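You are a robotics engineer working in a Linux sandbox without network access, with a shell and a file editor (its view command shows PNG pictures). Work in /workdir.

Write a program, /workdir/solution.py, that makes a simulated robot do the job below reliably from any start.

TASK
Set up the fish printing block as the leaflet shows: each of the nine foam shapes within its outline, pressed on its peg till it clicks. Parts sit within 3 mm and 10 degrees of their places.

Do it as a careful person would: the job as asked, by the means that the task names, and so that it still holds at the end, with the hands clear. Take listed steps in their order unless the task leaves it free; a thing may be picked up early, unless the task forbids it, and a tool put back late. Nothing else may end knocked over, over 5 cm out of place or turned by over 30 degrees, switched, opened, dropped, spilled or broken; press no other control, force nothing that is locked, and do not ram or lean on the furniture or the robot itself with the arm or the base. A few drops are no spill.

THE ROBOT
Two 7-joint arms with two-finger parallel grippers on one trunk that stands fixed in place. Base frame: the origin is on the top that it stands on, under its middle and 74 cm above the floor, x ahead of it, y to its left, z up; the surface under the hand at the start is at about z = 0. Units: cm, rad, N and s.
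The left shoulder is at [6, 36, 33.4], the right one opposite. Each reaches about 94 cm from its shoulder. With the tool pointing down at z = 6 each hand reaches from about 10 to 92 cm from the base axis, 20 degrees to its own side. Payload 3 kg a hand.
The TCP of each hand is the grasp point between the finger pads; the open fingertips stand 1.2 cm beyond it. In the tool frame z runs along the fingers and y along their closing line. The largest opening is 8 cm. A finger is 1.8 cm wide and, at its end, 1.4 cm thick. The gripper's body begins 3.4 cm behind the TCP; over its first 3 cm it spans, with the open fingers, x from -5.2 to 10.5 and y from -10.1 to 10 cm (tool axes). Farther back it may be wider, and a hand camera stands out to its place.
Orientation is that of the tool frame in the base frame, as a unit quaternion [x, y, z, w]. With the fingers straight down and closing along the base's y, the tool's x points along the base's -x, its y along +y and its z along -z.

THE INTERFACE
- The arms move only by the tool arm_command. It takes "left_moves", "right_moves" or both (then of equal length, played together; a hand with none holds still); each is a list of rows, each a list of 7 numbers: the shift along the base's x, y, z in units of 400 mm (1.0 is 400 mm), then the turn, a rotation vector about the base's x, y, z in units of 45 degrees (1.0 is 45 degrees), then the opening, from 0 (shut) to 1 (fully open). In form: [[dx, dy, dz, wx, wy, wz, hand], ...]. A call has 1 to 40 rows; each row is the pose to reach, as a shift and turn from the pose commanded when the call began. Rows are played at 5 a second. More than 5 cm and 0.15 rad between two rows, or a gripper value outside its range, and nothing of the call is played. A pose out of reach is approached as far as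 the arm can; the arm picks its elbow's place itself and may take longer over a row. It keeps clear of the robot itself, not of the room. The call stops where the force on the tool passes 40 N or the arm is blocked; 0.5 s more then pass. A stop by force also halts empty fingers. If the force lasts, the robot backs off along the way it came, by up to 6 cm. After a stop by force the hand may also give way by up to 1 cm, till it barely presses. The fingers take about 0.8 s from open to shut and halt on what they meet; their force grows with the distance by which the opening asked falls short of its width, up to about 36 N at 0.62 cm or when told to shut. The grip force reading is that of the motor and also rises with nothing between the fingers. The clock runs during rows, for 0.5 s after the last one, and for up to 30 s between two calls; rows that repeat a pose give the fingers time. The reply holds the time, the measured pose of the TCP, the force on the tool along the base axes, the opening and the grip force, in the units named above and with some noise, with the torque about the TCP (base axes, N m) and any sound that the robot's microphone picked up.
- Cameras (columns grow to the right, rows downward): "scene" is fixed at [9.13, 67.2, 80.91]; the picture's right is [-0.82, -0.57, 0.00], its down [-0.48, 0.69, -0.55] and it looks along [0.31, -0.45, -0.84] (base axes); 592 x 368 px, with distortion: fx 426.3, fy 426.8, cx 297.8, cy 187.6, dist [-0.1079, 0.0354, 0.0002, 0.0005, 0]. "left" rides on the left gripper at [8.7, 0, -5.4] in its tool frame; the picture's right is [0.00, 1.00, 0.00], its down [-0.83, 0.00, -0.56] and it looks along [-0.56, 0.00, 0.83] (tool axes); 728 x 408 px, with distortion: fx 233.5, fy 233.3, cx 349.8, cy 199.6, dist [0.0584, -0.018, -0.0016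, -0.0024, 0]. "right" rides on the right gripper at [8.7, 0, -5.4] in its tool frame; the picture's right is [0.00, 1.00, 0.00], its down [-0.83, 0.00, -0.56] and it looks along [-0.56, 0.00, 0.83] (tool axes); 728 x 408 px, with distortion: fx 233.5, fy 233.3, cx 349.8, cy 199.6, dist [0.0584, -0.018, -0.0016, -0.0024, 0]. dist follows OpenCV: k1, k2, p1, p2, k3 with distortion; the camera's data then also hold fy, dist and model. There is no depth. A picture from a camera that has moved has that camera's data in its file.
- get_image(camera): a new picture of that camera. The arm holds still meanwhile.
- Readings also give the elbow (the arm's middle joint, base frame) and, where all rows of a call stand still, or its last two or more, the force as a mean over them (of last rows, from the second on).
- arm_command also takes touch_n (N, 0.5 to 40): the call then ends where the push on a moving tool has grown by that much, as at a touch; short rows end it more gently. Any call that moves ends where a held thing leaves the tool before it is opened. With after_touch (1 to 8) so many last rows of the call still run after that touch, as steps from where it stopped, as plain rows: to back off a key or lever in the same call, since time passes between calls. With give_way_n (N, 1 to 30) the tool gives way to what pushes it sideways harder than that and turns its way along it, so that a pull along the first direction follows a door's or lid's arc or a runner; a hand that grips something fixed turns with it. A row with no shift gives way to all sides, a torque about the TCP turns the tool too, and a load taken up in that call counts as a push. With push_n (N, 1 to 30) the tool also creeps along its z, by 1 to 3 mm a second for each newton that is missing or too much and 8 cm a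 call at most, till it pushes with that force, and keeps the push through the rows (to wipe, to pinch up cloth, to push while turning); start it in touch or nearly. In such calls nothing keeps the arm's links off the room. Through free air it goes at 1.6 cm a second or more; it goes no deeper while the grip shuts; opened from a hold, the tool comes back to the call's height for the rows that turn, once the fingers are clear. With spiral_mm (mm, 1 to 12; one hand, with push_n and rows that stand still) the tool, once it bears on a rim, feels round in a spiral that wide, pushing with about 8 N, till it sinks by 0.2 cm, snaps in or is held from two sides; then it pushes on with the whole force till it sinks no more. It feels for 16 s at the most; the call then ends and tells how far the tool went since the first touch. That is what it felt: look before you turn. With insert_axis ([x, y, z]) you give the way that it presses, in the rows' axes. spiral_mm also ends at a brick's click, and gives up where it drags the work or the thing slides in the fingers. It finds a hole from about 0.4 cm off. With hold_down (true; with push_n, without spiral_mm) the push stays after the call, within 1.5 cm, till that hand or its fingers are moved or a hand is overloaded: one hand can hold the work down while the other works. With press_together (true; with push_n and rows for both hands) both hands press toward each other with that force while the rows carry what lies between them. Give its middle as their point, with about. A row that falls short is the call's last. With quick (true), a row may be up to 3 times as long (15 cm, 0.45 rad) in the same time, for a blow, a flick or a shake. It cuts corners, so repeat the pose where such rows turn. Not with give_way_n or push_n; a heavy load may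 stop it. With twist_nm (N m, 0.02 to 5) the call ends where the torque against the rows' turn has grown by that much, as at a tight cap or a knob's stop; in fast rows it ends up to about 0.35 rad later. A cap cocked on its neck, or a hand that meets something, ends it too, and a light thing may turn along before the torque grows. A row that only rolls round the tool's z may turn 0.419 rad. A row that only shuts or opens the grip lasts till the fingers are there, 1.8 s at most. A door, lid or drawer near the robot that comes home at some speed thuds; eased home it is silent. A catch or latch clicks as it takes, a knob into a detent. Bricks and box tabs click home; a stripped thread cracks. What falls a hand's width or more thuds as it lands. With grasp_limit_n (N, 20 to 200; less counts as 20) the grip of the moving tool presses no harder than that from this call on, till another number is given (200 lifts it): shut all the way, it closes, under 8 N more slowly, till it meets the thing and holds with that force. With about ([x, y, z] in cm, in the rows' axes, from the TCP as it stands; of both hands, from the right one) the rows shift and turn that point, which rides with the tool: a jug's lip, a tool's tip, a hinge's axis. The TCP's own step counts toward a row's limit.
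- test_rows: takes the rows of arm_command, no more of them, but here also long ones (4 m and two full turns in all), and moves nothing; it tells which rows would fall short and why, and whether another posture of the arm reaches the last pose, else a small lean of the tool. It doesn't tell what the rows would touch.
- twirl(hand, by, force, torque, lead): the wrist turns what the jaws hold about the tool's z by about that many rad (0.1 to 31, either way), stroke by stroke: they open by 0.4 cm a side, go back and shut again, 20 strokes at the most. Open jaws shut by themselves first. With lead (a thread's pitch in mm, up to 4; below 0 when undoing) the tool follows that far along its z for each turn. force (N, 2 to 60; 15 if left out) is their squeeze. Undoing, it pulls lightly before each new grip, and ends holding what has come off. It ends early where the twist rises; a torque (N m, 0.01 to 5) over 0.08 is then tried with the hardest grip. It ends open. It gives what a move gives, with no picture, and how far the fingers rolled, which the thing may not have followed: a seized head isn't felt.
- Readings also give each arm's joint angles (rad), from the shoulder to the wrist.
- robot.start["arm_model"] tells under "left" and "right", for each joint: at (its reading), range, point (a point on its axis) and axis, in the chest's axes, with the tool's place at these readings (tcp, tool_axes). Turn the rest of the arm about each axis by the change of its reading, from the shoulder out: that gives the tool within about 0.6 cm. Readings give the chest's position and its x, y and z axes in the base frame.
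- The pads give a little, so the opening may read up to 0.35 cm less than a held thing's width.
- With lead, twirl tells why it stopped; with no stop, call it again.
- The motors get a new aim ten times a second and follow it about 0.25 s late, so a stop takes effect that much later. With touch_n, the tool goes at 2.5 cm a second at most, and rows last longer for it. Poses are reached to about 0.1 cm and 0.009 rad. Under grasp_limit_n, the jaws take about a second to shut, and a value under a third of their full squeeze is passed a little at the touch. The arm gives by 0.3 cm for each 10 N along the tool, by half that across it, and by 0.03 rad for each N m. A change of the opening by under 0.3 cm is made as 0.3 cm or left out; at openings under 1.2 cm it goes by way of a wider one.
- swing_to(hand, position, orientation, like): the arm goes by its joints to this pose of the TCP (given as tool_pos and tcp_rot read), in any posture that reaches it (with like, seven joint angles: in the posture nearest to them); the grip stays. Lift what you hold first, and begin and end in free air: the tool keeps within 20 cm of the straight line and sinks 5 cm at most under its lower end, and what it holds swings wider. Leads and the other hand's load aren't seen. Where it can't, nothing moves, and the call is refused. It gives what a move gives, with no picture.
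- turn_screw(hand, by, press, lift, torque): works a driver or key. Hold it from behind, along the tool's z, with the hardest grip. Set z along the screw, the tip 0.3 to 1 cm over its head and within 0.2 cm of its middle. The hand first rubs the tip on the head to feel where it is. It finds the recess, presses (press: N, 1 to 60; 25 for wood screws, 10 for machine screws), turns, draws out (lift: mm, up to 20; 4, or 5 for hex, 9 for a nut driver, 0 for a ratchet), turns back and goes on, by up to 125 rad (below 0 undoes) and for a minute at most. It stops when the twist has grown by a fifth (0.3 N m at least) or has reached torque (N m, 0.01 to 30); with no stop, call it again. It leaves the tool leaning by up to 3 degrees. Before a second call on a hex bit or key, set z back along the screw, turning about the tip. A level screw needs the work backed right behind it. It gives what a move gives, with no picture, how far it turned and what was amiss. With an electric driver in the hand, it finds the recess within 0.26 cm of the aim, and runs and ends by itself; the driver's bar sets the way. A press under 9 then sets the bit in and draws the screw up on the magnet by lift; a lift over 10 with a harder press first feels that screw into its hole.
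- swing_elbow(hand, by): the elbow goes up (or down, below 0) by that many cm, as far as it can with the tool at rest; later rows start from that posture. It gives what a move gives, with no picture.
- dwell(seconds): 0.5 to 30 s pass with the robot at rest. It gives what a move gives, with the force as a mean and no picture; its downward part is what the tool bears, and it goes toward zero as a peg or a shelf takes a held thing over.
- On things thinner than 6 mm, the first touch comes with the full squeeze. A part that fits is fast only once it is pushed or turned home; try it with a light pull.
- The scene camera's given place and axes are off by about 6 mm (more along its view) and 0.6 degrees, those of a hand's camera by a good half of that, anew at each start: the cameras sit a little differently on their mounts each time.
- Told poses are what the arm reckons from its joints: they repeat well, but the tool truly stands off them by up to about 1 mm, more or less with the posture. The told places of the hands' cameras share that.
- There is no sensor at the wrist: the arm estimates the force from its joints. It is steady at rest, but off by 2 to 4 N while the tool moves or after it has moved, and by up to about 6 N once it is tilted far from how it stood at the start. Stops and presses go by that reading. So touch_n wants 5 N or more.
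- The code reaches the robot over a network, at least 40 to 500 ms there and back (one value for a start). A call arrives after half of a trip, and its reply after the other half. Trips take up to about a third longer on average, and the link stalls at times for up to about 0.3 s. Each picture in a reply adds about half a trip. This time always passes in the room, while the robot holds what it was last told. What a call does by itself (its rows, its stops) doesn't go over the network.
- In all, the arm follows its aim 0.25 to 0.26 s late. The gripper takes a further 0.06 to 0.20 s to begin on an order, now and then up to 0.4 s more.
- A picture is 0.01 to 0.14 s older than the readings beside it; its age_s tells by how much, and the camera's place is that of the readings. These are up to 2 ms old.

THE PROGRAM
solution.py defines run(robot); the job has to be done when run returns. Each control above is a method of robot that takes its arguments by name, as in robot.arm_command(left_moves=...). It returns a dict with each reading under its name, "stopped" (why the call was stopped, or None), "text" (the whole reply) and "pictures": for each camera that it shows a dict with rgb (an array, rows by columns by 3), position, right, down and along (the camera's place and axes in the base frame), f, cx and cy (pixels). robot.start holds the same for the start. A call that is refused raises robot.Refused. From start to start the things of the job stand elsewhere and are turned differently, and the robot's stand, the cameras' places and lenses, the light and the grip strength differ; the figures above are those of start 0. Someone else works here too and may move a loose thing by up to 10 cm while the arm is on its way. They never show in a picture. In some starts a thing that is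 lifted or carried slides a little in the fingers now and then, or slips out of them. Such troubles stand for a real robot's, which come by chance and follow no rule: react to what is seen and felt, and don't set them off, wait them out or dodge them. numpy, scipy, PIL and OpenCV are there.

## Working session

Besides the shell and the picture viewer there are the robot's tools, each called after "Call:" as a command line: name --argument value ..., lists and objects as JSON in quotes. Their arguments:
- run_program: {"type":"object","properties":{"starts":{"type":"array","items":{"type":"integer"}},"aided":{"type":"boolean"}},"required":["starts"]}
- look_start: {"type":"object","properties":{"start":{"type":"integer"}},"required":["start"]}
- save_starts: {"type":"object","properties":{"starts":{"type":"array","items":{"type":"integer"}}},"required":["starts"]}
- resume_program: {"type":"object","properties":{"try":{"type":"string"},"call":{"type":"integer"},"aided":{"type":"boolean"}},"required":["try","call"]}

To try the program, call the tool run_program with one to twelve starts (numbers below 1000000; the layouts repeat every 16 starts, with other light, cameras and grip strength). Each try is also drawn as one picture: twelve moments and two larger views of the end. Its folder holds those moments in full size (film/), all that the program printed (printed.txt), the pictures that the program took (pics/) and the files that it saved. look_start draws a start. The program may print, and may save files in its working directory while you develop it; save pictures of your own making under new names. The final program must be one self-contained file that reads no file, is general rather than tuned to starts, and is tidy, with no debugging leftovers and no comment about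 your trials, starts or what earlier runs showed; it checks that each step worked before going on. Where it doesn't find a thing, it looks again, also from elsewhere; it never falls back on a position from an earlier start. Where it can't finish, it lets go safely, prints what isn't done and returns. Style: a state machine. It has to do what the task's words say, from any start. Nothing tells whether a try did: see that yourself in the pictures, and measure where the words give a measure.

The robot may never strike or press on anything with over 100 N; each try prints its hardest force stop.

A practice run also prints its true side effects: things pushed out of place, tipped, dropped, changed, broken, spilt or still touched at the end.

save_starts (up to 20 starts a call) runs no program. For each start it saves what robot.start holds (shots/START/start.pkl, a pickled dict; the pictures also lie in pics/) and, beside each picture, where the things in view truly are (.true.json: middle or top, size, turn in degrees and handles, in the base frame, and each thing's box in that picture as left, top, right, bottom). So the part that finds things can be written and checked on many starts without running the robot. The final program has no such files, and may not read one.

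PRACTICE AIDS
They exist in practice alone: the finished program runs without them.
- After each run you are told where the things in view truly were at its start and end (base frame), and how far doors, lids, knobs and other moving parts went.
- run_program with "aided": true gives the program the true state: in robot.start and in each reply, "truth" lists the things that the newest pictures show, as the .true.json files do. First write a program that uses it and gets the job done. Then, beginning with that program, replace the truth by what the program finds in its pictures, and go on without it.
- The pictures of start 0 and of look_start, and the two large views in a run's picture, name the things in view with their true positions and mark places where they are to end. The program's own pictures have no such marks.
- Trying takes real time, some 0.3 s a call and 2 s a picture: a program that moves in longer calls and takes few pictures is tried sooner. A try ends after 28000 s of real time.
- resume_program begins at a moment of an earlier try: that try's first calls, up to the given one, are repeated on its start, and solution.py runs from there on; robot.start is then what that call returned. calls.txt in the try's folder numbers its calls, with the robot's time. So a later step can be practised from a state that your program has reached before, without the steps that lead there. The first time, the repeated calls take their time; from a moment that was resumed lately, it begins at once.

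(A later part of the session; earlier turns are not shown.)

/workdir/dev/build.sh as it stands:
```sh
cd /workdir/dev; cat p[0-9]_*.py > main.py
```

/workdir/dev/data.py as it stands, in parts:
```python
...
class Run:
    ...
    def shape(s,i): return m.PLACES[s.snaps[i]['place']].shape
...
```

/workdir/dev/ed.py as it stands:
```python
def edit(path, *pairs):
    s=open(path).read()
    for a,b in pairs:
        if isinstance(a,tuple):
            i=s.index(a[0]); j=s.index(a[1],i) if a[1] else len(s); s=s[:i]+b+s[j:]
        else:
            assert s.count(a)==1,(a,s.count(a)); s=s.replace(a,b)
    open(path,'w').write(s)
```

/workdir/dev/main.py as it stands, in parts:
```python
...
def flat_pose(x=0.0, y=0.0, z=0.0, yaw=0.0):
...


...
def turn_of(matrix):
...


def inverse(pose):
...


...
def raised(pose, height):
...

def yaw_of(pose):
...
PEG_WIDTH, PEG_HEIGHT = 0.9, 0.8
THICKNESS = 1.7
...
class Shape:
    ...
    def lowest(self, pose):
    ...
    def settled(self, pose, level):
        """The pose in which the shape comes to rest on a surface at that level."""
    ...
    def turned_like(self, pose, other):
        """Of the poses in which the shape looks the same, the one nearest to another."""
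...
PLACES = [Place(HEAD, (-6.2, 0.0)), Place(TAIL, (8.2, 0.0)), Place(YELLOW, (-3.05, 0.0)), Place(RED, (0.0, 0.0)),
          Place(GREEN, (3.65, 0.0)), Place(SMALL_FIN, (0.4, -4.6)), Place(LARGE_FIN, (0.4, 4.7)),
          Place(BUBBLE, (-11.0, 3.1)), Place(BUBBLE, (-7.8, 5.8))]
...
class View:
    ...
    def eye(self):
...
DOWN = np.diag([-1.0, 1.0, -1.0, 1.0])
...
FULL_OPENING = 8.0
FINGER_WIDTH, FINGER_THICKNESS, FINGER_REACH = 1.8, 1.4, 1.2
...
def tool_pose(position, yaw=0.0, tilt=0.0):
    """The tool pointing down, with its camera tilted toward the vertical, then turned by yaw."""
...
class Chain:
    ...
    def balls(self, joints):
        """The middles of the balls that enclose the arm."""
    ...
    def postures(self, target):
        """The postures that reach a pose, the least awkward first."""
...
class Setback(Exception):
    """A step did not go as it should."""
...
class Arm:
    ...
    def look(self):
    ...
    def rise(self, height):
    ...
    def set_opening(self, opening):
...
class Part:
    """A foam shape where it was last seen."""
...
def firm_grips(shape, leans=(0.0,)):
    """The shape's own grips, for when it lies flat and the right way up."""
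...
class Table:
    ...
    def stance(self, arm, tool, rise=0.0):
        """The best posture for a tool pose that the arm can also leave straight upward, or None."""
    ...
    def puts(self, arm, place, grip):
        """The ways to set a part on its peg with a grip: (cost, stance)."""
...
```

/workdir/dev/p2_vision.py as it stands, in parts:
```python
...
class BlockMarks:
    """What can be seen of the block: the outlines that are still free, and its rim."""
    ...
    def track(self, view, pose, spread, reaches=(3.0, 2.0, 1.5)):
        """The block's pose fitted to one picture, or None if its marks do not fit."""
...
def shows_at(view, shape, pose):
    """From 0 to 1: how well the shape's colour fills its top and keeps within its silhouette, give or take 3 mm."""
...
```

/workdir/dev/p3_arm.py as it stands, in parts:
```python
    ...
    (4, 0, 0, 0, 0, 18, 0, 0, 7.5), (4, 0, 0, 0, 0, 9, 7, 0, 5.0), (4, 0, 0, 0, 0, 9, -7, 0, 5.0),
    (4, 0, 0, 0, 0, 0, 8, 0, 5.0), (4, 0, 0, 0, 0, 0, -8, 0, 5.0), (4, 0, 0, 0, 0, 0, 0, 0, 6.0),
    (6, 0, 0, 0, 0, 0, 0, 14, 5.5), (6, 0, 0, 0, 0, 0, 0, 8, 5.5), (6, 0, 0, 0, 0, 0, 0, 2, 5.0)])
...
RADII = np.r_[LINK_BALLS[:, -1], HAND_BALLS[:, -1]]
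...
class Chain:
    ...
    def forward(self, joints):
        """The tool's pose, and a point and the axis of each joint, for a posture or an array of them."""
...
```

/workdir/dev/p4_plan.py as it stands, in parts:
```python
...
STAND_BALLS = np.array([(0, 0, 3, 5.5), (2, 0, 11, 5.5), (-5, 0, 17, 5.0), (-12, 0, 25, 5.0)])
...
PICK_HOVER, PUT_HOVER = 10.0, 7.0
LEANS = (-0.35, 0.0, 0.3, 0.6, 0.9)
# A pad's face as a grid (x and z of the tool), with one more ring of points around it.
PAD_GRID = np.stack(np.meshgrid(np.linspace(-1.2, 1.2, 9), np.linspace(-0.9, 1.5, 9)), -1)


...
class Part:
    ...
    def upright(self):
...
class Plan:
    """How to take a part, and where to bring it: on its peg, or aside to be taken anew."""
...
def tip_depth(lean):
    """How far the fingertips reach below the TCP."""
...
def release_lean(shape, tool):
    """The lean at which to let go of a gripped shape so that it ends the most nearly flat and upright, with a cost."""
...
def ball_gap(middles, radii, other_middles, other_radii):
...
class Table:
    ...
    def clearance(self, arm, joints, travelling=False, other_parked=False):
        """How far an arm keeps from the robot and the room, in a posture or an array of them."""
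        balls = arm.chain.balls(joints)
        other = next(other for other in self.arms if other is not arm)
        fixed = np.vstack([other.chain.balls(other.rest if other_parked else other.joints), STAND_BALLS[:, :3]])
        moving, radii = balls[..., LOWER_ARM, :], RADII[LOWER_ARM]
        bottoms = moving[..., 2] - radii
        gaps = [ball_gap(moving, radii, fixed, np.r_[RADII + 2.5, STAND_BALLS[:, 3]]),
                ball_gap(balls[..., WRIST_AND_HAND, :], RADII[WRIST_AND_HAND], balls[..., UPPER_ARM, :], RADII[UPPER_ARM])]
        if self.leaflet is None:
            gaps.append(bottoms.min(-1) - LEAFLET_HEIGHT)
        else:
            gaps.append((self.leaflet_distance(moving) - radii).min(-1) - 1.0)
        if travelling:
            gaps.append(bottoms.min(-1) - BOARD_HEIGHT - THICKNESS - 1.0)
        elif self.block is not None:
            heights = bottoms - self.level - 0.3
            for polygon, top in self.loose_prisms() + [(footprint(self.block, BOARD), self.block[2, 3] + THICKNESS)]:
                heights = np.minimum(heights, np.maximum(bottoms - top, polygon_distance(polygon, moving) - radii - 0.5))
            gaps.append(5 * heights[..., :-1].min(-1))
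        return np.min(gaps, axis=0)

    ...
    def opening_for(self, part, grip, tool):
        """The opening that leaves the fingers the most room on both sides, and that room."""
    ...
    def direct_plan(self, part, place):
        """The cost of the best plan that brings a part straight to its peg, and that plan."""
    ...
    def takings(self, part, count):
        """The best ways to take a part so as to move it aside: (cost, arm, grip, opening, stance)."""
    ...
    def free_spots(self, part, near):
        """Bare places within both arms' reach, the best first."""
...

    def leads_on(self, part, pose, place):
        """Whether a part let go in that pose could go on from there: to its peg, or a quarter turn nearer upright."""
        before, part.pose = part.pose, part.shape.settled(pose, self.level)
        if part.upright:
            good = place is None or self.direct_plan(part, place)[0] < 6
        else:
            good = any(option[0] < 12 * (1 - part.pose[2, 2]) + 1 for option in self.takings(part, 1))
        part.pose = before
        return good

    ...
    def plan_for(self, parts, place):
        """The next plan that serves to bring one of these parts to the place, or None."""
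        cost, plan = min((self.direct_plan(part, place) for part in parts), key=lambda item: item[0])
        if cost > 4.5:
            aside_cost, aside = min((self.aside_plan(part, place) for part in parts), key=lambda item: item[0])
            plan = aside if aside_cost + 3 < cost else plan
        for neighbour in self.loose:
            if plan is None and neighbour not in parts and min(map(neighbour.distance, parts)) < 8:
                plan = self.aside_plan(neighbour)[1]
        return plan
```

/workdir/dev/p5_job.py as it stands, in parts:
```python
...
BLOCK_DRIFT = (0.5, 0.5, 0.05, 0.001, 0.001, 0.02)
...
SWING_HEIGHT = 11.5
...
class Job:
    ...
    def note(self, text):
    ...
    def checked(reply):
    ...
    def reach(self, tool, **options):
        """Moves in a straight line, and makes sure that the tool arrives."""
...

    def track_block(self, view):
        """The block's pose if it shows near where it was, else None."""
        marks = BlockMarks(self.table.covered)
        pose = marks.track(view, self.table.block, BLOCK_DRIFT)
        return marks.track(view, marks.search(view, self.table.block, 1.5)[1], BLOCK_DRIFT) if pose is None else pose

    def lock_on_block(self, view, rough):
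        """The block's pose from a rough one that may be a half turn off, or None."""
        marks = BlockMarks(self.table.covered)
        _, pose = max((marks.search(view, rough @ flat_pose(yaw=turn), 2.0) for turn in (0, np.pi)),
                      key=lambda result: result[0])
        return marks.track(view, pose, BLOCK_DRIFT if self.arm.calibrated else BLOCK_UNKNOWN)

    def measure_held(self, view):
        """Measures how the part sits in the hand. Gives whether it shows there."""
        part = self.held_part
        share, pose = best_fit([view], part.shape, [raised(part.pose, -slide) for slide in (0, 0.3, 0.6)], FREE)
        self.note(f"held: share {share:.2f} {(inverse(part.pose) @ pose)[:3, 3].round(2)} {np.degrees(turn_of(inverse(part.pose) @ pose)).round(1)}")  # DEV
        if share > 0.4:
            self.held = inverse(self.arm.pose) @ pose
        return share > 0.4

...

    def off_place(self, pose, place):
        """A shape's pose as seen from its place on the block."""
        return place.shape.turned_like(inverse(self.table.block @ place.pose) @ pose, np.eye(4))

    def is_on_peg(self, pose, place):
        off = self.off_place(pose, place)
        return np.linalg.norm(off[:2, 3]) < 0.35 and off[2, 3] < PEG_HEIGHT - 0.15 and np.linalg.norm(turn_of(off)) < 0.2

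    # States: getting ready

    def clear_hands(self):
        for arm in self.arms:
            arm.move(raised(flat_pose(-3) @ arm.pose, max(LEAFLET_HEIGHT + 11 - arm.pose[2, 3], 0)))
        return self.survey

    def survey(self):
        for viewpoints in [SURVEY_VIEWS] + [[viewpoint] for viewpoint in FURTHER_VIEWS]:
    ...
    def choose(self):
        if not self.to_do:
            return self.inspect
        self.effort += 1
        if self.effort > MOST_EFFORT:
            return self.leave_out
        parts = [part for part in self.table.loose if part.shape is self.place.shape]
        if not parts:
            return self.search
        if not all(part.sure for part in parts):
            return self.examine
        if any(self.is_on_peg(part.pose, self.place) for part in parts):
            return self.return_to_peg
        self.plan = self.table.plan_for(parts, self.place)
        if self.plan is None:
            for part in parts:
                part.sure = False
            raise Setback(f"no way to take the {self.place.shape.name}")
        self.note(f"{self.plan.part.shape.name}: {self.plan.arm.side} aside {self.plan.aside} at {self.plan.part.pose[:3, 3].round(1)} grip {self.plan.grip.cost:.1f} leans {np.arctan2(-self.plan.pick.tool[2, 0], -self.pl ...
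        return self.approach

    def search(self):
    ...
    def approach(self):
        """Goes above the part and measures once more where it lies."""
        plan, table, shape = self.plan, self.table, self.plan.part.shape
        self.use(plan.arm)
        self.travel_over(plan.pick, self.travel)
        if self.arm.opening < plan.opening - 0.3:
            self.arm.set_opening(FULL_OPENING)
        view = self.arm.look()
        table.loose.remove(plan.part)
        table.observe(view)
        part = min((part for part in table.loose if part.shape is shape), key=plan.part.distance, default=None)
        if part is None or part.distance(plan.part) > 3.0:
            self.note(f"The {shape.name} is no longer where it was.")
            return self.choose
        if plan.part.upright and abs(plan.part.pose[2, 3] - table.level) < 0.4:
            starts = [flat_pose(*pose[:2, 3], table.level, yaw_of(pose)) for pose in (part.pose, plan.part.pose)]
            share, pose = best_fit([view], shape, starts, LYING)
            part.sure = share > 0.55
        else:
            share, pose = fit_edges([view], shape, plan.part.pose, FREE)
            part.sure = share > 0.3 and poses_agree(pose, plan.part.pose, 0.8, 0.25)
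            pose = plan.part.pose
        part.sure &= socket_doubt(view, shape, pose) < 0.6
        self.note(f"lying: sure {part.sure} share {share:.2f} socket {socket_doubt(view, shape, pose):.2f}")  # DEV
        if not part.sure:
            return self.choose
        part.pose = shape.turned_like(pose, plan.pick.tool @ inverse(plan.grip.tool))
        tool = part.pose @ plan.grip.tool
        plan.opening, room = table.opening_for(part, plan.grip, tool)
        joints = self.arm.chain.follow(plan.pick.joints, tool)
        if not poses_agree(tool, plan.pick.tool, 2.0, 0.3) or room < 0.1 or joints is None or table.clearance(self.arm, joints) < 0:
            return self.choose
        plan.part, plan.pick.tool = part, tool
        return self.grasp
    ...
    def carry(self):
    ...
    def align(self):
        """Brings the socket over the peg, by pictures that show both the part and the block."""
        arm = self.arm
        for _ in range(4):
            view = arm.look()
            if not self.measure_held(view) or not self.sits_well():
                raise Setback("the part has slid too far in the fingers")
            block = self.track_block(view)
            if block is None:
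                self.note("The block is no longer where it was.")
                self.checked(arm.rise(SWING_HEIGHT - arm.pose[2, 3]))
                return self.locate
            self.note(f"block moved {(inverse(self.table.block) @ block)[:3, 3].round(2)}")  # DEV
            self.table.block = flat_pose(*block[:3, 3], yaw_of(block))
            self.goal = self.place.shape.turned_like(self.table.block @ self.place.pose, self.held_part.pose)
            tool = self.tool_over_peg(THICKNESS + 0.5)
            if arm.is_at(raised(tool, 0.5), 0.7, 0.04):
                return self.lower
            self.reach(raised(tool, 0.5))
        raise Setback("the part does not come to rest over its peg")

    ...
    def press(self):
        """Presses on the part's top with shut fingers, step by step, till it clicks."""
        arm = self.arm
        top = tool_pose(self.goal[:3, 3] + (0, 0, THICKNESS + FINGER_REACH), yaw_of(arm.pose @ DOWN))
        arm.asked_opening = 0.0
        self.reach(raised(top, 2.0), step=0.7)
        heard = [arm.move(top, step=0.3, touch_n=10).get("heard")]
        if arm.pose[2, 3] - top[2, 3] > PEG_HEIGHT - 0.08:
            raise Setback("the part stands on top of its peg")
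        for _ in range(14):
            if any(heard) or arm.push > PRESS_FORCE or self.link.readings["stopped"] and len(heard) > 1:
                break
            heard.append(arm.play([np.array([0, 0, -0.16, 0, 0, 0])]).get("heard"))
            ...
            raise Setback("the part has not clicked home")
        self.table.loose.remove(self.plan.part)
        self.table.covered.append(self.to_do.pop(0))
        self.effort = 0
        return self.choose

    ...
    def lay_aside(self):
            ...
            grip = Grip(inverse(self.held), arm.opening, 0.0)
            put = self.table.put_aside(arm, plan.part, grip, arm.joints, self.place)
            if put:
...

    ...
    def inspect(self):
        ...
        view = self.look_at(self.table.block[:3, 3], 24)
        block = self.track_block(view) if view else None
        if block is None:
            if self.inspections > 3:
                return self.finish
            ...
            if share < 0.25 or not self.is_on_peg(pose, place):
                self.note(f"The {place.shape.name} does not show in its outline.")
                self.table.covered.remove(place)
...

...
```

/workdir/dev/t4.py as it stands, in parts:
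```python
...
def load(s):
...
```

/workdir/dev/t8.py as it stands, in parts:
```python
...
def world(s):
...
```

```bash
cd /workdir/dev; python - <<'EOF'
from ed import edit
edit('p5_job.py',
 (("    def track_block(self, view):","    def lock_on_block("), '''    def track_block(self, view):
        """Measures the block's pose anew. Gives whether it shows near where it was."""
        marks = BlockMarks(self.table.covered)
        pose = marks.track(view, self.table.block, BLOCK_DRIFT)
        if pose is None:
            pose = marks.track(view, marks.search(view, self.table.block, 1.5)[1], BLOCK_DRIFT)
        if pose is not None:
            self.note(f"block moved {(inverse(self.table.block) @ pose)[:3, 3].round(2)}")  # DEV
            self.table.block = flat_pose(*pose[:3, 3], yaw_of(pose))
        return pose is not None

'''),
 (("            block = self.track_block(view)\n            if block is None:\n                self.note(\"The block","            self.goal = self.place.shape.turned_like"), '''            if not self.track_block(view):
                self.note("The block is no longer where it was.")
                self.checked(arm.rise(SWING_HEIGHT - arm.pose[2, 3]))
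                return self.locate
'''),
 ("        if share > 0.4:\n            self.held = inverse(self.arm.pose) @ pose\n        return share > 0.4","        if share > 0.3:\n            self.held = inverse(self.arm.pose) @ pose\n        return share > 0.3"),
 (("    def off_place(self","    # States: getting ready"), '''    def is_on_peg(self, part):
        off = part.shape.turned_like(inverse(self.table.block @ self.place.pose) @ part.pose, np.eye(4))
        return np.linalg.norm(off[:2, 3]) < 0.35 and off[2, 3] < PEG_HEIGHT - 0.15 and np.linalg.norm(turn_of(off)) < 0.2

    def part_at_place(self):
        seated = Part(self.place.shape, self.table.block @ self.place.pose)
        return min((part for part in self.table.loose if part.shape is seated.shape), key=seated.distance)

'''),
 ("        if any(self.is_on_peg(part.pose, self.place) for part in parts):","        if any(map(self.is_on_peg, parts)):"),
 (("        arm.set_opening(FULL_OPENING)\n        return self.check_seat\n\n    def check_seat","        arm.asked_opening = 0.0\n        self.reach(raised(top, 2.0)"), '''        arm.set_opening(FULL_OPENING)
        self.part_at_place().sure = False
        if not self.track_block(arm.look()):
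            raise Setback("the block is no longer where it was")
        return self.press

    def check_seat(self):
        view, place = self.arm.look(), self.place
        if not self.track_block(view):
            raise Setback("the block is no longer where it was")
        self.note(f"seat: {shows_at(view, place.shape, raised(self.table.block @ place.pose, 0.1)):.2f}")  # DEV
        if shows_at(view, place.shape, raised(self.table.block @ place.pose, 0.1)) < 0.75:
            raise Setback("the part is not on its peg")
        return self.press

    def press(self):
        """Presses on the part's top with shut fingers, step by step, till it clicks."""
        arm = self.arm
        top = tool_pose(carry(self.table.block @ self.place.pose, (0, 0, THICKNESS + FINGER_REACH)), yaw_of(arm.pose @ DOWN))
'''),
 ("        self.table.loose.remove(self.plan.part)\n        self.table.covered","        self.table.loose.remove(self.part_at_place())\n        self.table.covered"),
 (("        block = self.track_block(view) if view else None\n        if block is None:\n            if self.insp","                self.note(f\"The {place.shape.name} does not show"), '''        if view is None or not self.track_block(view):
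            if self.inspections > 3:
                return self.finish
            raise Setback("the block is no longer where it was")
        self.note(" ".join(f"{shows_at(view, place.shape, self.table.block @ place.pose):.2f}" for place in PLACES))  # DEV
        for place in list(self.table.covered):
            if shows_at(view, place.shape, self.table.block @ place.pose) < 0.7:
'''))
EOF
sh build.sh; python -c "import main"; timeout 560 python t8.py | grep -E "NO PLAN|None,|None\]|^---|^   [0-9]" | tr '\n' ' '
```

```text
--- 16 [26.  5.] 9    8.6s --- 17 [23.  0.] 9    11.4s --- 18 [38.  1.] 9    5.4s --- 19 [37.  1.] 9    6.7s --- 20 [26. -2.] 9    8.7s --- 21 [25. 10.] 9    4.0s --- 22 [31. -2.] 9    11.9s --- 23 [25.  2.] 9    5.7s --- 24 [34. -7.] 9    4.2s --- 25 [ 26. -13.] 9    14.9s --- 26 [34. -6.] 9    11.2s --- 27 [ 36. -15.] 9    5.7s --- 28 [30. -4.] 9    6.7s --- 29 [27.  4.] 9    5.0s --- 30 [40. 10.] 9    4.4s --- 31 [22. -9.] 9    62.6s 
```

```bash
cd /workdir/dev; timeout 560 python t8.py 31 25 17 22 26
```

```text
--- 31 [22. -9.] 9
   yellow stripe yellow stripe [28. 16.] right aside c 0.0 0.0 0.0 0.5s lean -0.0 -0.0 [1, 1, 1] glide 6 [38. 12.]
   red stripe red stripe [ 34. -42.] right  c 1.9 1.2 0.0 0.1s lean -0.0 -0.0 [2, 1, 2] glide 24 [22. -9.]
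   large fin large fin [ 27. -35.] left aside c 0.3 0.0 1.9 0.9s lean 0.3 0.3 [1, 1, 1] glide 5 [ 38. -27.]
   bubble bubble [ 43. -18.] left aside c 0.0 0.0 0.0 20.2s lean -0.0 -0.0 [1, 1, 1] glide 2 [ 41. -18.]
   bubble bubble [ 41. -18.] left aside c 0.0 0.0 0.0 21.4s lean -0.0 -0.0 [1, 1, 1] glide 1 [ 41. -18.]
   bubble bubble [ 41. -18.] left aside c 0.0 0.0 0.0 22.0s lean -0.0 -0.0 [1, 1, 1] glide 1 [ 41. -18.]
   66.6s
--- 25 [ 26. -13.] 9
   red stripe red stripe [ 26. -29.] left  c 0.5 0.0 0.0 0.2s lean -0.0 -0.0 [1, 2, 1] glide None [ 26. -13.]
   bubble bubble [ 29. -38.] left aside c 0.1 0.0 1.2 7.3s lean -0.3 -0.3 [1, 1, 1] glide None [35.  3.]
   bubble bubble [ 28. -46.] right aside c 0.4 0.0 1.4 3.5s lean 0.3 0.3 [1, 1, 1] glide 19 [35.  3.]
   14.5s
--- 17 [23.  0.] 9
   tail tail [18. 29.] left aside c 0.6 0.9 3.8 2.9s lean -0.9 -0.9 [1, 2, 1] glide 17 [38. 15.]
   yellow stripe yellow stripe [46. 11.] right aside c 1.5 0.0 0.5 0.6s lean -0.0 -0.0 [1, 1, 1] glide 6 [38. 15.]
   small fin small fin [16. 20.] right aside c 0.2 0.1 2.9 2.2s lean -0.3 -0.3 [1, 1, 1] glide 8 [38. 21.]
   large fin large fin [ 27. -37.] right aside c 0.0 0.0 2.4 2.0s lean -0.6 -0.6 [1, 1, 1] glide 6 [ 41. -27.]
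   11.1s
--- 22 [31. -2.] 9
   tail tail [14. 26.] left aside c 0.7 0.0 3.9 2.8s lean -0.9 -0.9 [1, 1, 1] glide 9 [41. 27.]
   tail tail [40. 27.] right  c 0.0 0.9 0.0 0.1s lean -0.0 -0.0 [2, 1, 1] glide None [ 33. -11.]
   red stripe red stripe [48. -5.] left aside c 0.6 0.0 0.5 0.6s lean -0.0 -0.0 [1, 1, 1] glide 8 [ 38. -24.]
   green stripe green stripe [47.  4.] right aside c 0.1 0.0 2.0 0.6s lean -0.0 -0.0 [1, 1, 2] glide 8 [44. 27.]
   large fin large fin [ 25. -25.] left aside c 0.7 0.0 0.5 0.8s lean -0.0 -0.0 [1, 2, 2] glide 12 [ 38. -24.]
   bubble bubble [10. -9.] left  c 2.2 0.7 0.0 1.6s lean -0.0 -0.0 [1, 2, 1] glide 18 [33.  9.]
   bubble bubble [ 27. -34.] left aside c 0.1 0.0 1.2 2.6s lean -0.3 -0.3 [1, 1, 1] glide 13 [ 38. -24.]
   11.2s
--- 26 [34. -6.] 9
   head head [ 35. -31.] left  c 0.0 0.7 0.0 0.1s lean -0.0 -0.0 [2, 2, 1] glide None [28. -3.]
   yellow stripe yellow stripe [19. 25.] right aside c 0.4 0.1 1.9 1.1s lean 0.3 0.3 [1, 1, 1] glide 7 [35. 15.]
   red stripe red stripe [ 34. -47.] right aside c 0.3 0.0 1.2 0.6s lean -0.3 -0.3 [1, 2, 1] glide None [38. 12.]
   green stripe green stripe [33. 39.] right aside c 0.4 0.0 1.2 0.5s lean -0.3 -0.3 [1, 1, 1] glide 8 [38. 21.]
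   small fin small fin [11. -7.] left aside c 1.3 0.1 1.9 1.3s lean 0.3 0.3 [1, 1, 1] glide 12 [35. 15.]
   large fin large fin [ 23. -27.] left aside c 0.4 0.2 1.4 0.7s lean 0.3 0.3 [1, 2, 1] glide 15 [38. 12.]
   bubble bubble [ 11. -20.] left aside c 0.4 0.2 1.4 2.3s lean 0.3 0.3 [1, 1, 1] glide 15 [38. 12.]
   10.0s
```

```bash
cd /workdir/dev; cat > u4.py <<'EOF'
from t8 import *
link,T=world(31); T.loose=[]
print([ (T.block@p.pose)[:2,3].round() for p in PLACES])
for pl in PLACES[-2:]:
    for a in T.arms:
        print(a.side,sorted(round(c,1) for g in firm_grips(pl.shape) for c,_ in T.puts(a,pl,g))[:5])
T.block=flat_pose(200,0,2.6); T.leaflet=flat_pose(200)
ys=np.arange(36,-37,-3)
print('    ',' '.join('%4d'%y for y in ys))
for x in range(30,3,-2):
    row=[]
    for y in ys:
        cs=[]
        for yaw in np.arange(0,np.pi,np.pi/6):
            ss=[T.stance(a,tool_pose((x,y,4.7),yaw+f),PUT_HOVER) for a in T.arms for f in (0,np.pi)]
            cs.append(min([s.cost for s in ss if s],default=99))
        row.append('%4s'%('--' if min(cs)>50 else ('%.0f'%min(cs))+'/'+('x' if max(cs)>50 else '%.0f'%max(cs))))
    print('%4d'%x,' '.join(row))
EOF
timeout 560 python u4.py
```

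```text
[array([ 19., -14.]), array([26., -1.]), array([ 21., -11.]), array([22., -9.]), array([24., -5.]), array([ 26., -11.]), array([18., -6.]), array([ 14., -17.]), array([ 13., -13.])]
left []
right []
left [np.float64(0.1), np.float64(0.1), np.float64(0.1), np.float64(0.1), np.float64(0.1)]
right [np.float64(1.9), np.float64(1.9), np.float64(1.9), np.float64(1.9), np.float64(1.9)]
       36   33   30   27   24   21   18   15   12    9    6    3    0   -3   -6   -9  -12  -15  -18  -21  -24  -27  -30  -33  -36
  30  2/2  1/1  0/0  0/0  0/0  0/0  0/0  0/0  0/0  0/0  0/0  0/0  0/0  0/0  0/0  0/0  0/0  0/0  0/0  0/0  0/0  0/0  0/0  1/1  2/2
  28   --  1/1  1/1  0/0  0/0  0/0  0/0  0/0  0/0  0/0  0/0  0/0  0/0  0/0  0/0  0/0  0/0  0/0  0/0  0/0  0/0  0/0  1/1  1/1   --
  26   --   --  1/2  1/1  0/0  0/0  0/0  0/0  0/0  0/0  0/0  0/0  0/0  0/0  0/0  0/0  0/0  0/0  0/0  0/0  0/0  1/1  1/2   --   --
  24   --   --   --  1/x  0/1  0/0  0/0  0/0  0/0  0/0  0/0  0/0  1/1  0/0  0/0  0/0  0/0  0/0  0/0  0/0  0/1  1/x   --   --   --
  22   --   --   --   --   --  0/1  0/0  0/0  0/0  0/0  0/0  0/0  1/1  0/0  0/0  0/0  0/0  0/0  0/0  0/1  1/x   --   --   --   --
  20   --   --   --   --   --   --  0/0  0/0  0/0  0/0  0/0  0/1  1/1  0/1  0/0  0/0  0/0  0/0  0/0   --   --   --   --   --   --
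  18   --   --   --   --   --   --  1/1  0/0  0/0  0/0  0/1  1/x  1/x  1/x  0/1  0/0  0/0  0/0  1/1   --   --   --   --   --   --
  16   --   --   --   --   --   --   --  0/0  0/0  0/2  0/x  1/x  1/x  1/x  0/x  0/2  0/0  0/0   --   --   --   --   --   --   --
  14   --   --   --   --   --   --   --  0/0  0/1  0/x  0/x  2/x  2/x  2/x  0/x  0/x  0/1  0/0   --   --   --   --   --   --   --
  12   --   --   --   --   --   --   --  1/1  0/x  1/x  1/x   --   --   --  1/x  1/x  0/x  1/1   --   --   --   --   --   --   --
  10   --   --   --   --   --   --   --  1/1  0/x  2/x   --   --   --   --   --  2/x  0/x  1/1   --   --   --   --   --   --   --
   8   --   --   --   --   --   --   --  1/x  0/x  2/x   --   --   --   --   --  2/x  0/x  1/x   --   --   --   --   --   --   --
   6   --   --   --   --   --   --   --  1/x  1/x   --   --   --   --   --   --   --  1/x  1/x   --   --   --   --   --   --   --
   4   --   --   --   --   --   --   --  1/x  2/x   --   --   --   --   --   --   --  2/x  1/x   --   --   --   --   --   --   --
```

```bash
cd /workdir/dev; cat > u5.py <<'EOF'
from t8 import *
link,T=world(31); T.loose=[]
L,Rr=T.arms
def pairs(a,q,n=3):
    o=Rr if a is L else L
    b=a.chain.balls(q); f=np.vstack([o.chain.balls(o.rest),STAND_BALLS[:,:3]]); rf=np.r_[RADII,STAND_BALLS[:,3]]
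    d=np.linalg.norm(b[:,None]-f,axis=2)-RADII[:,None]-rf; d[:9]=99
    return [(int(i),int(j),round(d[i,j],1),b[i].round().tolist(),f[j].round().tolist()) for i,j in zip(*np.unravel_index(np.argsort(d.ravel())[:n],d.shape))]
print(Rr.rest)
for yaw in np.arange(0,6.2,np.pi/4):
    ps=L.chain.postures(tool_pose((14,-17,4.7),yaw))
    if len(ps): print(round(yaw,1),ps[0],pairs(L,ps[0],2))
print(pairs(Rr,np.array([0.89,0.54,0.44,1.98,0.17,0.76,-1.94])))
print(pairs(Rr,np.array([0.9,0.49,0.41,2.05,0.17,0.65,1.4])))
print(pairs(Rr,np.array([1.23,0.79,0,1.45,0,0.9,-3.17])))
print(pairs(Rr,np.array([1.22,0.76,0,1.51,0,0.88,0.35])))
print(pairs(Rr,np.array([1.22,0.76,0,1.51,0,0.88,-2.79])))
print(pairs(L,np.array([1.08,0.69,0.2,1.65,-0.17,0.82,-1.87])))
print(pairs(L,np.array([1.06,1.16,0.44,0.85,-0.43,1.2,-0.87])))
EOF
python u5.py; grep -l test_rows ../runs/*/calls.txt; python - <<'EOF'
import pickle,glob
for r in sorted(glob.glob('/workdir/runs/0*/log.pkl')):
    try: s,l=pickle.load(open(r,'rb'))
    except Exception as e: continue
    for n,k,x in l:
        if n=='test_rows': print(r,x['text'][:600] if not isinstance(x,str) else x); break
EOF
```

```text
[-0.425 -0.608 -0.001  2.221 -0.     1.529 -0.426]
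0.0 [ 1.421  0.488  0.     2.249 -0.     0.404  1.421] [(18, 6, np.float64(2.9), [14.0, -17.0, 29.0], [9.0, -30.0, 33.0]), (23, 1, np.float64(3.3), [13.0, -26.0, 10.0], [6.0, -36.0, 7.0])]
0.8 [ 2.036  0.588 -0.556  2.212  0.65   0.505  1.757] [(18, 6, np.float64(2.9), [14.0, -17.0, 29.0], [9.0, -30.0, 33.0]), (34, 1, np.float64(3.2), [8.0, -23.0, 11.0], [6.0, -36.0, 7.0])]
1.6 [ 1.259  0.494  0.143  2.247 -0.17   0.41  -3.171] [(18, 6, np.float64(2.9), [14.0, -17.0, 29.0], [9.0, -30.0, 33.0]), (34, 1, np.float64(3.2), [14.0, -26.0, 11.0], [6.0, -36.0, 7.0])]
2.4 [ 1.42   0.488  0.     2.25  -0.001  0.404 -2.506] [(18, 6, np.float64(2.9), [14.0, -17.0, 29.0], [9.0, -30.0, 33.0]), (24, 1, np.float64(3.3), [8.0, -24.0, 10.0], [6.0, -36.0, 7.0])]
3.1 [ 1.421  0.488  0.     2.25  -0.     0.404 -1.72 ] [(18, 6, np.float64(2.9), [14.0, -17.0, 29.0], [9.0, -30.0, 33.0]), (22, 1, np.float64(3.3), [13.0, -26.0, 10.0], [6.0, -36.0, 7.0])]
3.9 [ 1.421  0.488  0.     2.25  -0.     0.404 -0.935] [(18, 6, np.float64(2.9), [14.0, -17.0, 29.0], [9.0, -30.0, 33.0]), (23, 39, np.float64(4.8), [8.0, -10.0, 10.0], [2.0, 0.0, 11.0])]
4.7 [ 1.421  0.488  0.     2.25  -0.     0.404 -0.15 ] [(18, 6, np.float64(2.9), [14.0, -17.0, 29.0], [9.0, -30.0, 33.0]), (19, 6, np.float64(5.8), [14.0, -17.0, 23.0], [9.0, -30.0, 33.0])]
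5.5 [ 1.421  0.488  0.     2.25  -0.     0.404  0.636] [(18, 6, np.float64(2.9), [14.0, -17.0, 29.0], [9.0, -30.0, 33.0]), (21, 1, np.float64(3.3), [8.0, -24.0, 10.0], [6.0, -36.0, 7.0])]
[(16, 6, np.float64(2.3), [14.0, 17.0, 35.0], [9.0, 30.0, 33.0]), (36, 6, np.float64(4.7), [17.0, 23.0, 25.0], [9.0, 30.0, 33.0]), (21, 2, np.float64(5.4), [19.0, 32.0, 17.0], [6.0, 36.0, 14.0])]
[(16, 6, np.float64(3.8), [14.0, 16.0, 34.0], [9.0, 30.0, 33.0]), (35, 6, np.float64(4.5), [17.0, 23.0, 25.0], [9.0, 30.0, 33.0]), (34, 3, np.float64(4.8), [12.0, 24.0, 20.0], [6.0, 36.0, 22.0])]
[(16, 6, np.float64(0.3), [20.0, 26.0, 32.0], [9.0, 30.0, 33.0]), (14, 6, np.float64(3.5), [18.0, 20.0, 38.0], [9.0, 30.0, 33.0]), (16, 5, np.float64(5.7), [20.0, 26.0, 32.0], [6.0, 36.0, 33.0])]
[(16, 6, np.float64(0.9), [20.0, 25.0, 32.0], [9.0, 30.0, 33.0]), (14, 6, np.float64(4.4), [19.0, 19.0, 38.0], [9.0, 30.0, 33.0]), (16, 5, np.float64(6.6), [20.0, 25.0, 32.0], [6.0, 36.0, 33.0])]
[(16, 6, np.float64(0.9), [20.0, 25.0, 32.0], [9.0, 30.0, 33.0]), (14, 6, np.float64(4.4), [19.0, 19.0, 38.0], [9.0, 30.0, 33.0]), (16, 5, np.float64(6.6), [20.0, 25.0, 32.0], [6.0, 36.0, 33.0])]
[(16, 6, np.float64(0.6), [18.0, -22.0, 32.0], [9.0, -30.0, 33.0]), (14, 6, np.float64(6.1), [17.0, -16.0, 39.0], [9.0, -30.0, 33.0]), (17, 6, np.float64(7.0), [26.0, -21.0, 32.0], [9.0, -30.0, 33.0])]
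[(16, 6, np.float64(0.7), [20.0, -32.0, 32.0], [9.0, -30.0, 33.0]), (14, 6, np.float64(1.6), [20.0, -24.0, 36.0], [9.0, -30.0, 33.0]), (16, 5, np.float64(3.7), [20.0, -32.0, 32.0], [6.0, -36.0, 33.0])]
```

```bash
cd /workdir/dev; python - <<'EOF'
from ed import edit
edit('p3_arm.py',("(4, 0, 0, 0, 0, 0, -8, 0, 5.0)","(4, 0, 0, 0, 0, 0, -8, 0, 6.2)"))
edit('p4_plan.py',
 ("gaps = [ball_gap(moving, radii, fixed, np.r_[RADII + 2.5, STAND_BALLS[:, 3]]),","gaps = [0.6 * ball_gap(moving, radii, fixed, np.r_[RADII, STAND_BALLS[:, 3] - 1.0]),"),
 (("    def leads_on(","        for neighbour in self.loose:"), '''    def onward_cost(self, part, pose, place):
        """The cost of going on with a part let go in that pose: to its peg, or a quarter turn nearer upright."""
        before, part.pose = part.pose, part.shape.settled(pose, self.level)
        if part.upright:
            cost = self.direct_plan(part, place)[0] if place else 0.0
        else:
            cost = min((option[0] - 12 * (1 - part.pose[2, 2]) + 3.5 for option in self.takings(part, 1)), default=np.inf)
        part.pose = before
        return min(cost, 20.0)

    def put_aside(self, arm, part, grip, joints, place=None):
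        """A stance to lay a part on the bare table (or None), after the cost of going on from there."""
        _, lean = release_lean(part.shape, grip.tool)
        depth = max(-part.shape.lowest(tool_pose((0, 0, 0), 0, lean) @ inverse(grip.tool)), tip_depth(lean) + 0.1)
        best = (np.inf, None)
        for spot in self.free_spots(part, arm.chain.forward(joints)[0][:3, 3])[:40:4]:
            tools = [tool_pose((*spot, self.level + depth), yaw, lean) for yaw in np.arange(8) * np.pi / 4]
            stances = [self.stance(arm, tool, PICK_HOVER) for tool in tools if self.opening_for(part, grip, tool)[1] > 0.35]
            for stance in sorted(filter(None, stances), key=lambda s: s.cost + 0.3 * np.linalg.norm(s.joints - joints))[:3]:
                cost = self.onward_cost(part, stance.tool @ inverse(grip.tool), place)
                if cost < best[0]:
                    best = (cost, stance)
                if cost < EASY:
                    return best
        return best

    def aside_plan(self, part, place=None):
        """The cost of the best plan that moves a part to a better spot, and that plan."""
        for cost, arm, grip, opening, pick in self.takings(part, 4):
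            onward, put = self.put_aside(arm, part, grip, pick.joints, place)
            if put:
                return cost + onward + 1.5, Plan(arm, part, grip, opening, pick, put, aside=True)
        return np.inf, None

    def plan_for(self, parts, place):
        """The next plan that serves to bring one of these parts to the place, or None."""
        plans = [self.direct_plan(part, place) for part in parts]
        if min(cost for cost, _ in plans) > EASY:
            plans += [self.aside_plan(part, place) for part in parts]
        _, plan = min(plans, key=lambda item: item[0])
'''),
 ("LEANS = (-0.35, 0.0, 0.3, 0.6, 0.9)\n","LEANS = (-0.35, 0.0, 0.3, 0.6, 0.9)\n# A plan that costs less than this is good enough.\nEASY = 4.5\n"))
edit('p5_job.py',("            put = self.table.put_aside(","            _, put = self.table.put_aside("))
EOF
sh build.sh; timeout 580 python t8.py
```

```text
--- 16 [26.  5.] 9
   tail tail [26. 45.] left aside c 0.0 0.1 2.9 2.0s lean -0.6 -0.6 [1, 1, 1] glide 14 [44. 15.]
   small fin small fin [30. 39.] right  c 0.9 0.4 0.0 0.1s lean -0.0 -0.0 [1, 2, 1] glide None [29.  1.]
   bubble bubble [ 28. -20.] left  c 0.0 1.2 0.0 1.0s lean -0.0 -0.0 [1, 2, 2] glide None [17.  6.]
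   5.7s
--- 17 [23.  0.] 9
   tail tail [18. 29.] right aside c 0.8 0.0 2.9 2.0s lean 0.3 0.3 [1, 2, 2] glide 17 [38. 15.]
   yellow stripe yellow stripe [46. 11.] right aside c 1.5 0.0 0.5 0.6s lean -0.0 -0.0 [1, 1, 1] glide 6 [38. 15.]
   large fin large fin [ 27. -37.] right aside c 0.0 0.0 2.4 1.2s lean -0.6 -0.6 [1, 1, 1] glide 6 [ 41. -27.]
   7.1s
--- 18 [38.  1.] 9
   3.8s
--- 19 [37.  1.] 9
   bubble bubble [ 30. -39.] left  c 1.6 0.2 0.0 0.9s lean -0.0 -0.0 [1, 2, 1] glide None [44.  8.]
   3.6s
--- 20 [26. -2.] 9
   tail tail [62. 23.] left  c 0.3 0.1 0.5 0.1s lean -0.0 -0.0 [1, 2, 1] glide None [ 21. -11.]
   red stripe red stripe [ 49. -41.] right  c 2.5 0.6 0.0 0.1s lean -0.0 -0.0 [1, 2, 1] glide 19 [26. -2.]
   green stripe green stripe [17. 22.] right aside c 0.4 0.1 2.8 1.6s lean -0.3 -0.3 [1, 1, 1] glide 8 [38. 21.]
   small fin small fin [30. 33.] right  c 0.2 0.7 0.0 0.1s lean -0.0 -0.0 [1, 2, 1] glide None [21. -0.]
   bubble bubble [ 24. -36.] left aside c 0.6 0.1 1.4 2.1s lean 0.3 0.3 [1, 2, 2] glide 7 [ 41. -27.]
   6.5s
--- 21 [25. 10.] 9
   head head [ 49. -20.] left aside c 0.1 0.1 1.6 0.7s lean -0.0 -0.0 [1, 1, 1] glide 6 [41. -6.]
   bubble bubble [ 51. -28.] right  c 2.4 0.2 0.0 0.4s lean -0.0 -0.0 [1, 2, 1] glide None [16. 10.]
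   3.5s
--- 22 [31. -2.] 9
   tail tail [14. 26.] right aside c 2.2 0.1 1.4 2.1s lean 0.3 0.3 [1, 2, 2] glide 9 [41. 27.]
   red stripe red stripe [48. -5.] left aside c 0.6 0.0 0.5 0.6s lean -0.0 -0.0 [1, 1, 1] glide 8 [ 38. -24.]
   green stripe green stripe [47.  4.] right aside c 0.1 0.0 2.0 0.6s lean -0.0 -0.0 [1, 1, 2] glide 8 [44. 27.]
   bubble bubble [ 27. -34.] left  c 1.0 0.8 0.0 1.6s lean -0.0 -0.0 [2, 1, 1] glide None [33.  9.]
   bubble bubble [10. -9.] left  c 1.7 0.4 0.0 0.5s lean -0.0 -0.0 [1, 2, 1] glide 11 [36.  6.]
   6.8s
--- 23 [25.  2.] 9
   small fin small fin [36. 36.] right  c 0.0 0.2 0.0 0.1s lean -0.0 -0.0 [2, 1, 1] glide None [24.  7.]
   bubble bubble [ 60. -19.] right aside c 1.1 0.1 1.4 2.0s lean 0.3 0.3 [1, 2, 1] glide None [ 44. -18.]
   4.7s
--- 24 [34. -7.] 9
   head head [ 52. -29.] right  c 1.7 0.7 0.5 0.1s lean -0.0 -0.0 [1, 1, 1] glide None [35. -2.]
   red stripe red stripe [ 41. -40.] right aside c 0.0 0.1 1.2 0.6s lean -0.3 -0.3 [1, 1, 1] glide 4 [ 41. -30.]
   small fin small fin [16. -6.] left  c 0.8 0.1 0.0 0.1s lean -0.0 -0.0 [1, 2, 1] glide None [29. -7.]
   3.3s
--- 25 [ 26. -13.] 9
   bubble bubble [ 29. -38.] left aside c 0.1 0.0 1.2 6.0s lean -0.3 -0.3 [1, 1, 1] glide None [35.  3.]
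   bubble bubble [ 28. -46.] right aside c 0.4 0.0 1.4 2.9s lean 0.3 0.3 [1, 1, 1] glide 19 [35.  3.]
   12.2s
--- 26 [34. -6.] 9
   head head [ 35. -31.] left  c 0.0 0.7 0.0 0.1s lean -0.0 -0.0 [2, 2, 1] glide None [28. -3.]
   yellow stripe yellow stripe [19. 25.] right aside c 0.3 0.1 1.9 0.8s lean 0.3 0.3 [1, 1, 1] glide 7 [35. 15.]
   red stripe red stripe [ 34. -47.] right aside c 0.3 0.0 1.2 0.6s lean -0.3 -0.3 [1, 2, 1] glide None [38. 12.]
   green stripe green stripe [33. 39.] right aside c 0.4 0.0 1.2 0.5s lean -0.3 -0.3 [2, 1, 1] glide 7 [38. 21.]
   small fin small fin [11. -7.] left aside c 1.3 0.1 1.9 1.3s lean 0.3 0.3 [1, 1, 1] glide 12 [35. 15.]
   bubble bubble [ 11. -20.] left aside c 0.8 0.2 1.2 1.9s lean -0.3 -0.3 [1, 1, 1] glide 15 [38. 12.]
   8.4s
--- 27 [ 36. -15.] 9
   head head [ 51. -13.] left aside c 1.0 0.9 1.6 0.9s lean -0.0 -0.0 [2, 1, 1] glide None [38. 18.]
   tail tail [51. 27.] left  c 0.4 0.0 0.0 0.1s lean -0.0 -0.0 [1, 2, 1] glide None [ 36. -23.]
   4.1s
--- 28 [30. -4.] 9
   large fin large fin [ 24. -29.] left  c 0.9 0.2 0.0 0.1s lean -0.0 -0.0 [1, 2, 1] glide None [26. -8.]
   bubble bubble [ 54. -14.] left aside c 1.8 0.0 1.4 2.5s lean 0.3 0.3 [2, 1, 1] glide None [ 41. -27.]
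   5.6s
--- 29 [27.  4.] 9
   tail tail [52. 43.] left  c 0.4 0.4 0.0 0.1s lean -0.0 -0.0 [1, 2, 1] glide None [22. -3.]
   red stripe red stripe [ 46. -12.] left aside c 0.7 0.0 2.6 1.0s lean -0.0 -0.0 [2, 1, 1] glide 4 [38. -9.]
   small fin small fin [38. 46.] left  c 1.1 1.0 0.0 0.1s lean -0.0 -0.0 [2, 2, 1] glide 16 [22.  6.]
   bubble bubble [ 54. -33.] right  c 0.3 0.0 0.0 1.3s lean -0.0 -0.0 [1, 2, 2] glide None [36. 11.]
   4.2s
--- 30 [40. 10.] 9
   head head [ 45. -32.] left  c 0.2 0.1 0.0 0.1s lean -0.0 -0.0 [2, 2, 1] glide None [47. 10.]
   2.7s
--- 31 [22. -9.] 9
   yellow stripe yellow stripe [28. 16.] right aside c 0.0 0.0 0.0 0.5s lean -0.0 -0.0 [1, 1, 1] glide 6 [38. 12.]
   red stripe red stripe [ 34. -42.] right  c 1.9 1.2 0.0 0.1s lean -0.0 -0.0 [2, 1, 2] glide 24 [22. -9.]
   large fin large fin [ 27. -35.] left  c 1.5 0.4 0.0 0.1s lean -0.0 -0.0 [1, 2, 1] glide None [18. -6.]
   2.7s
```

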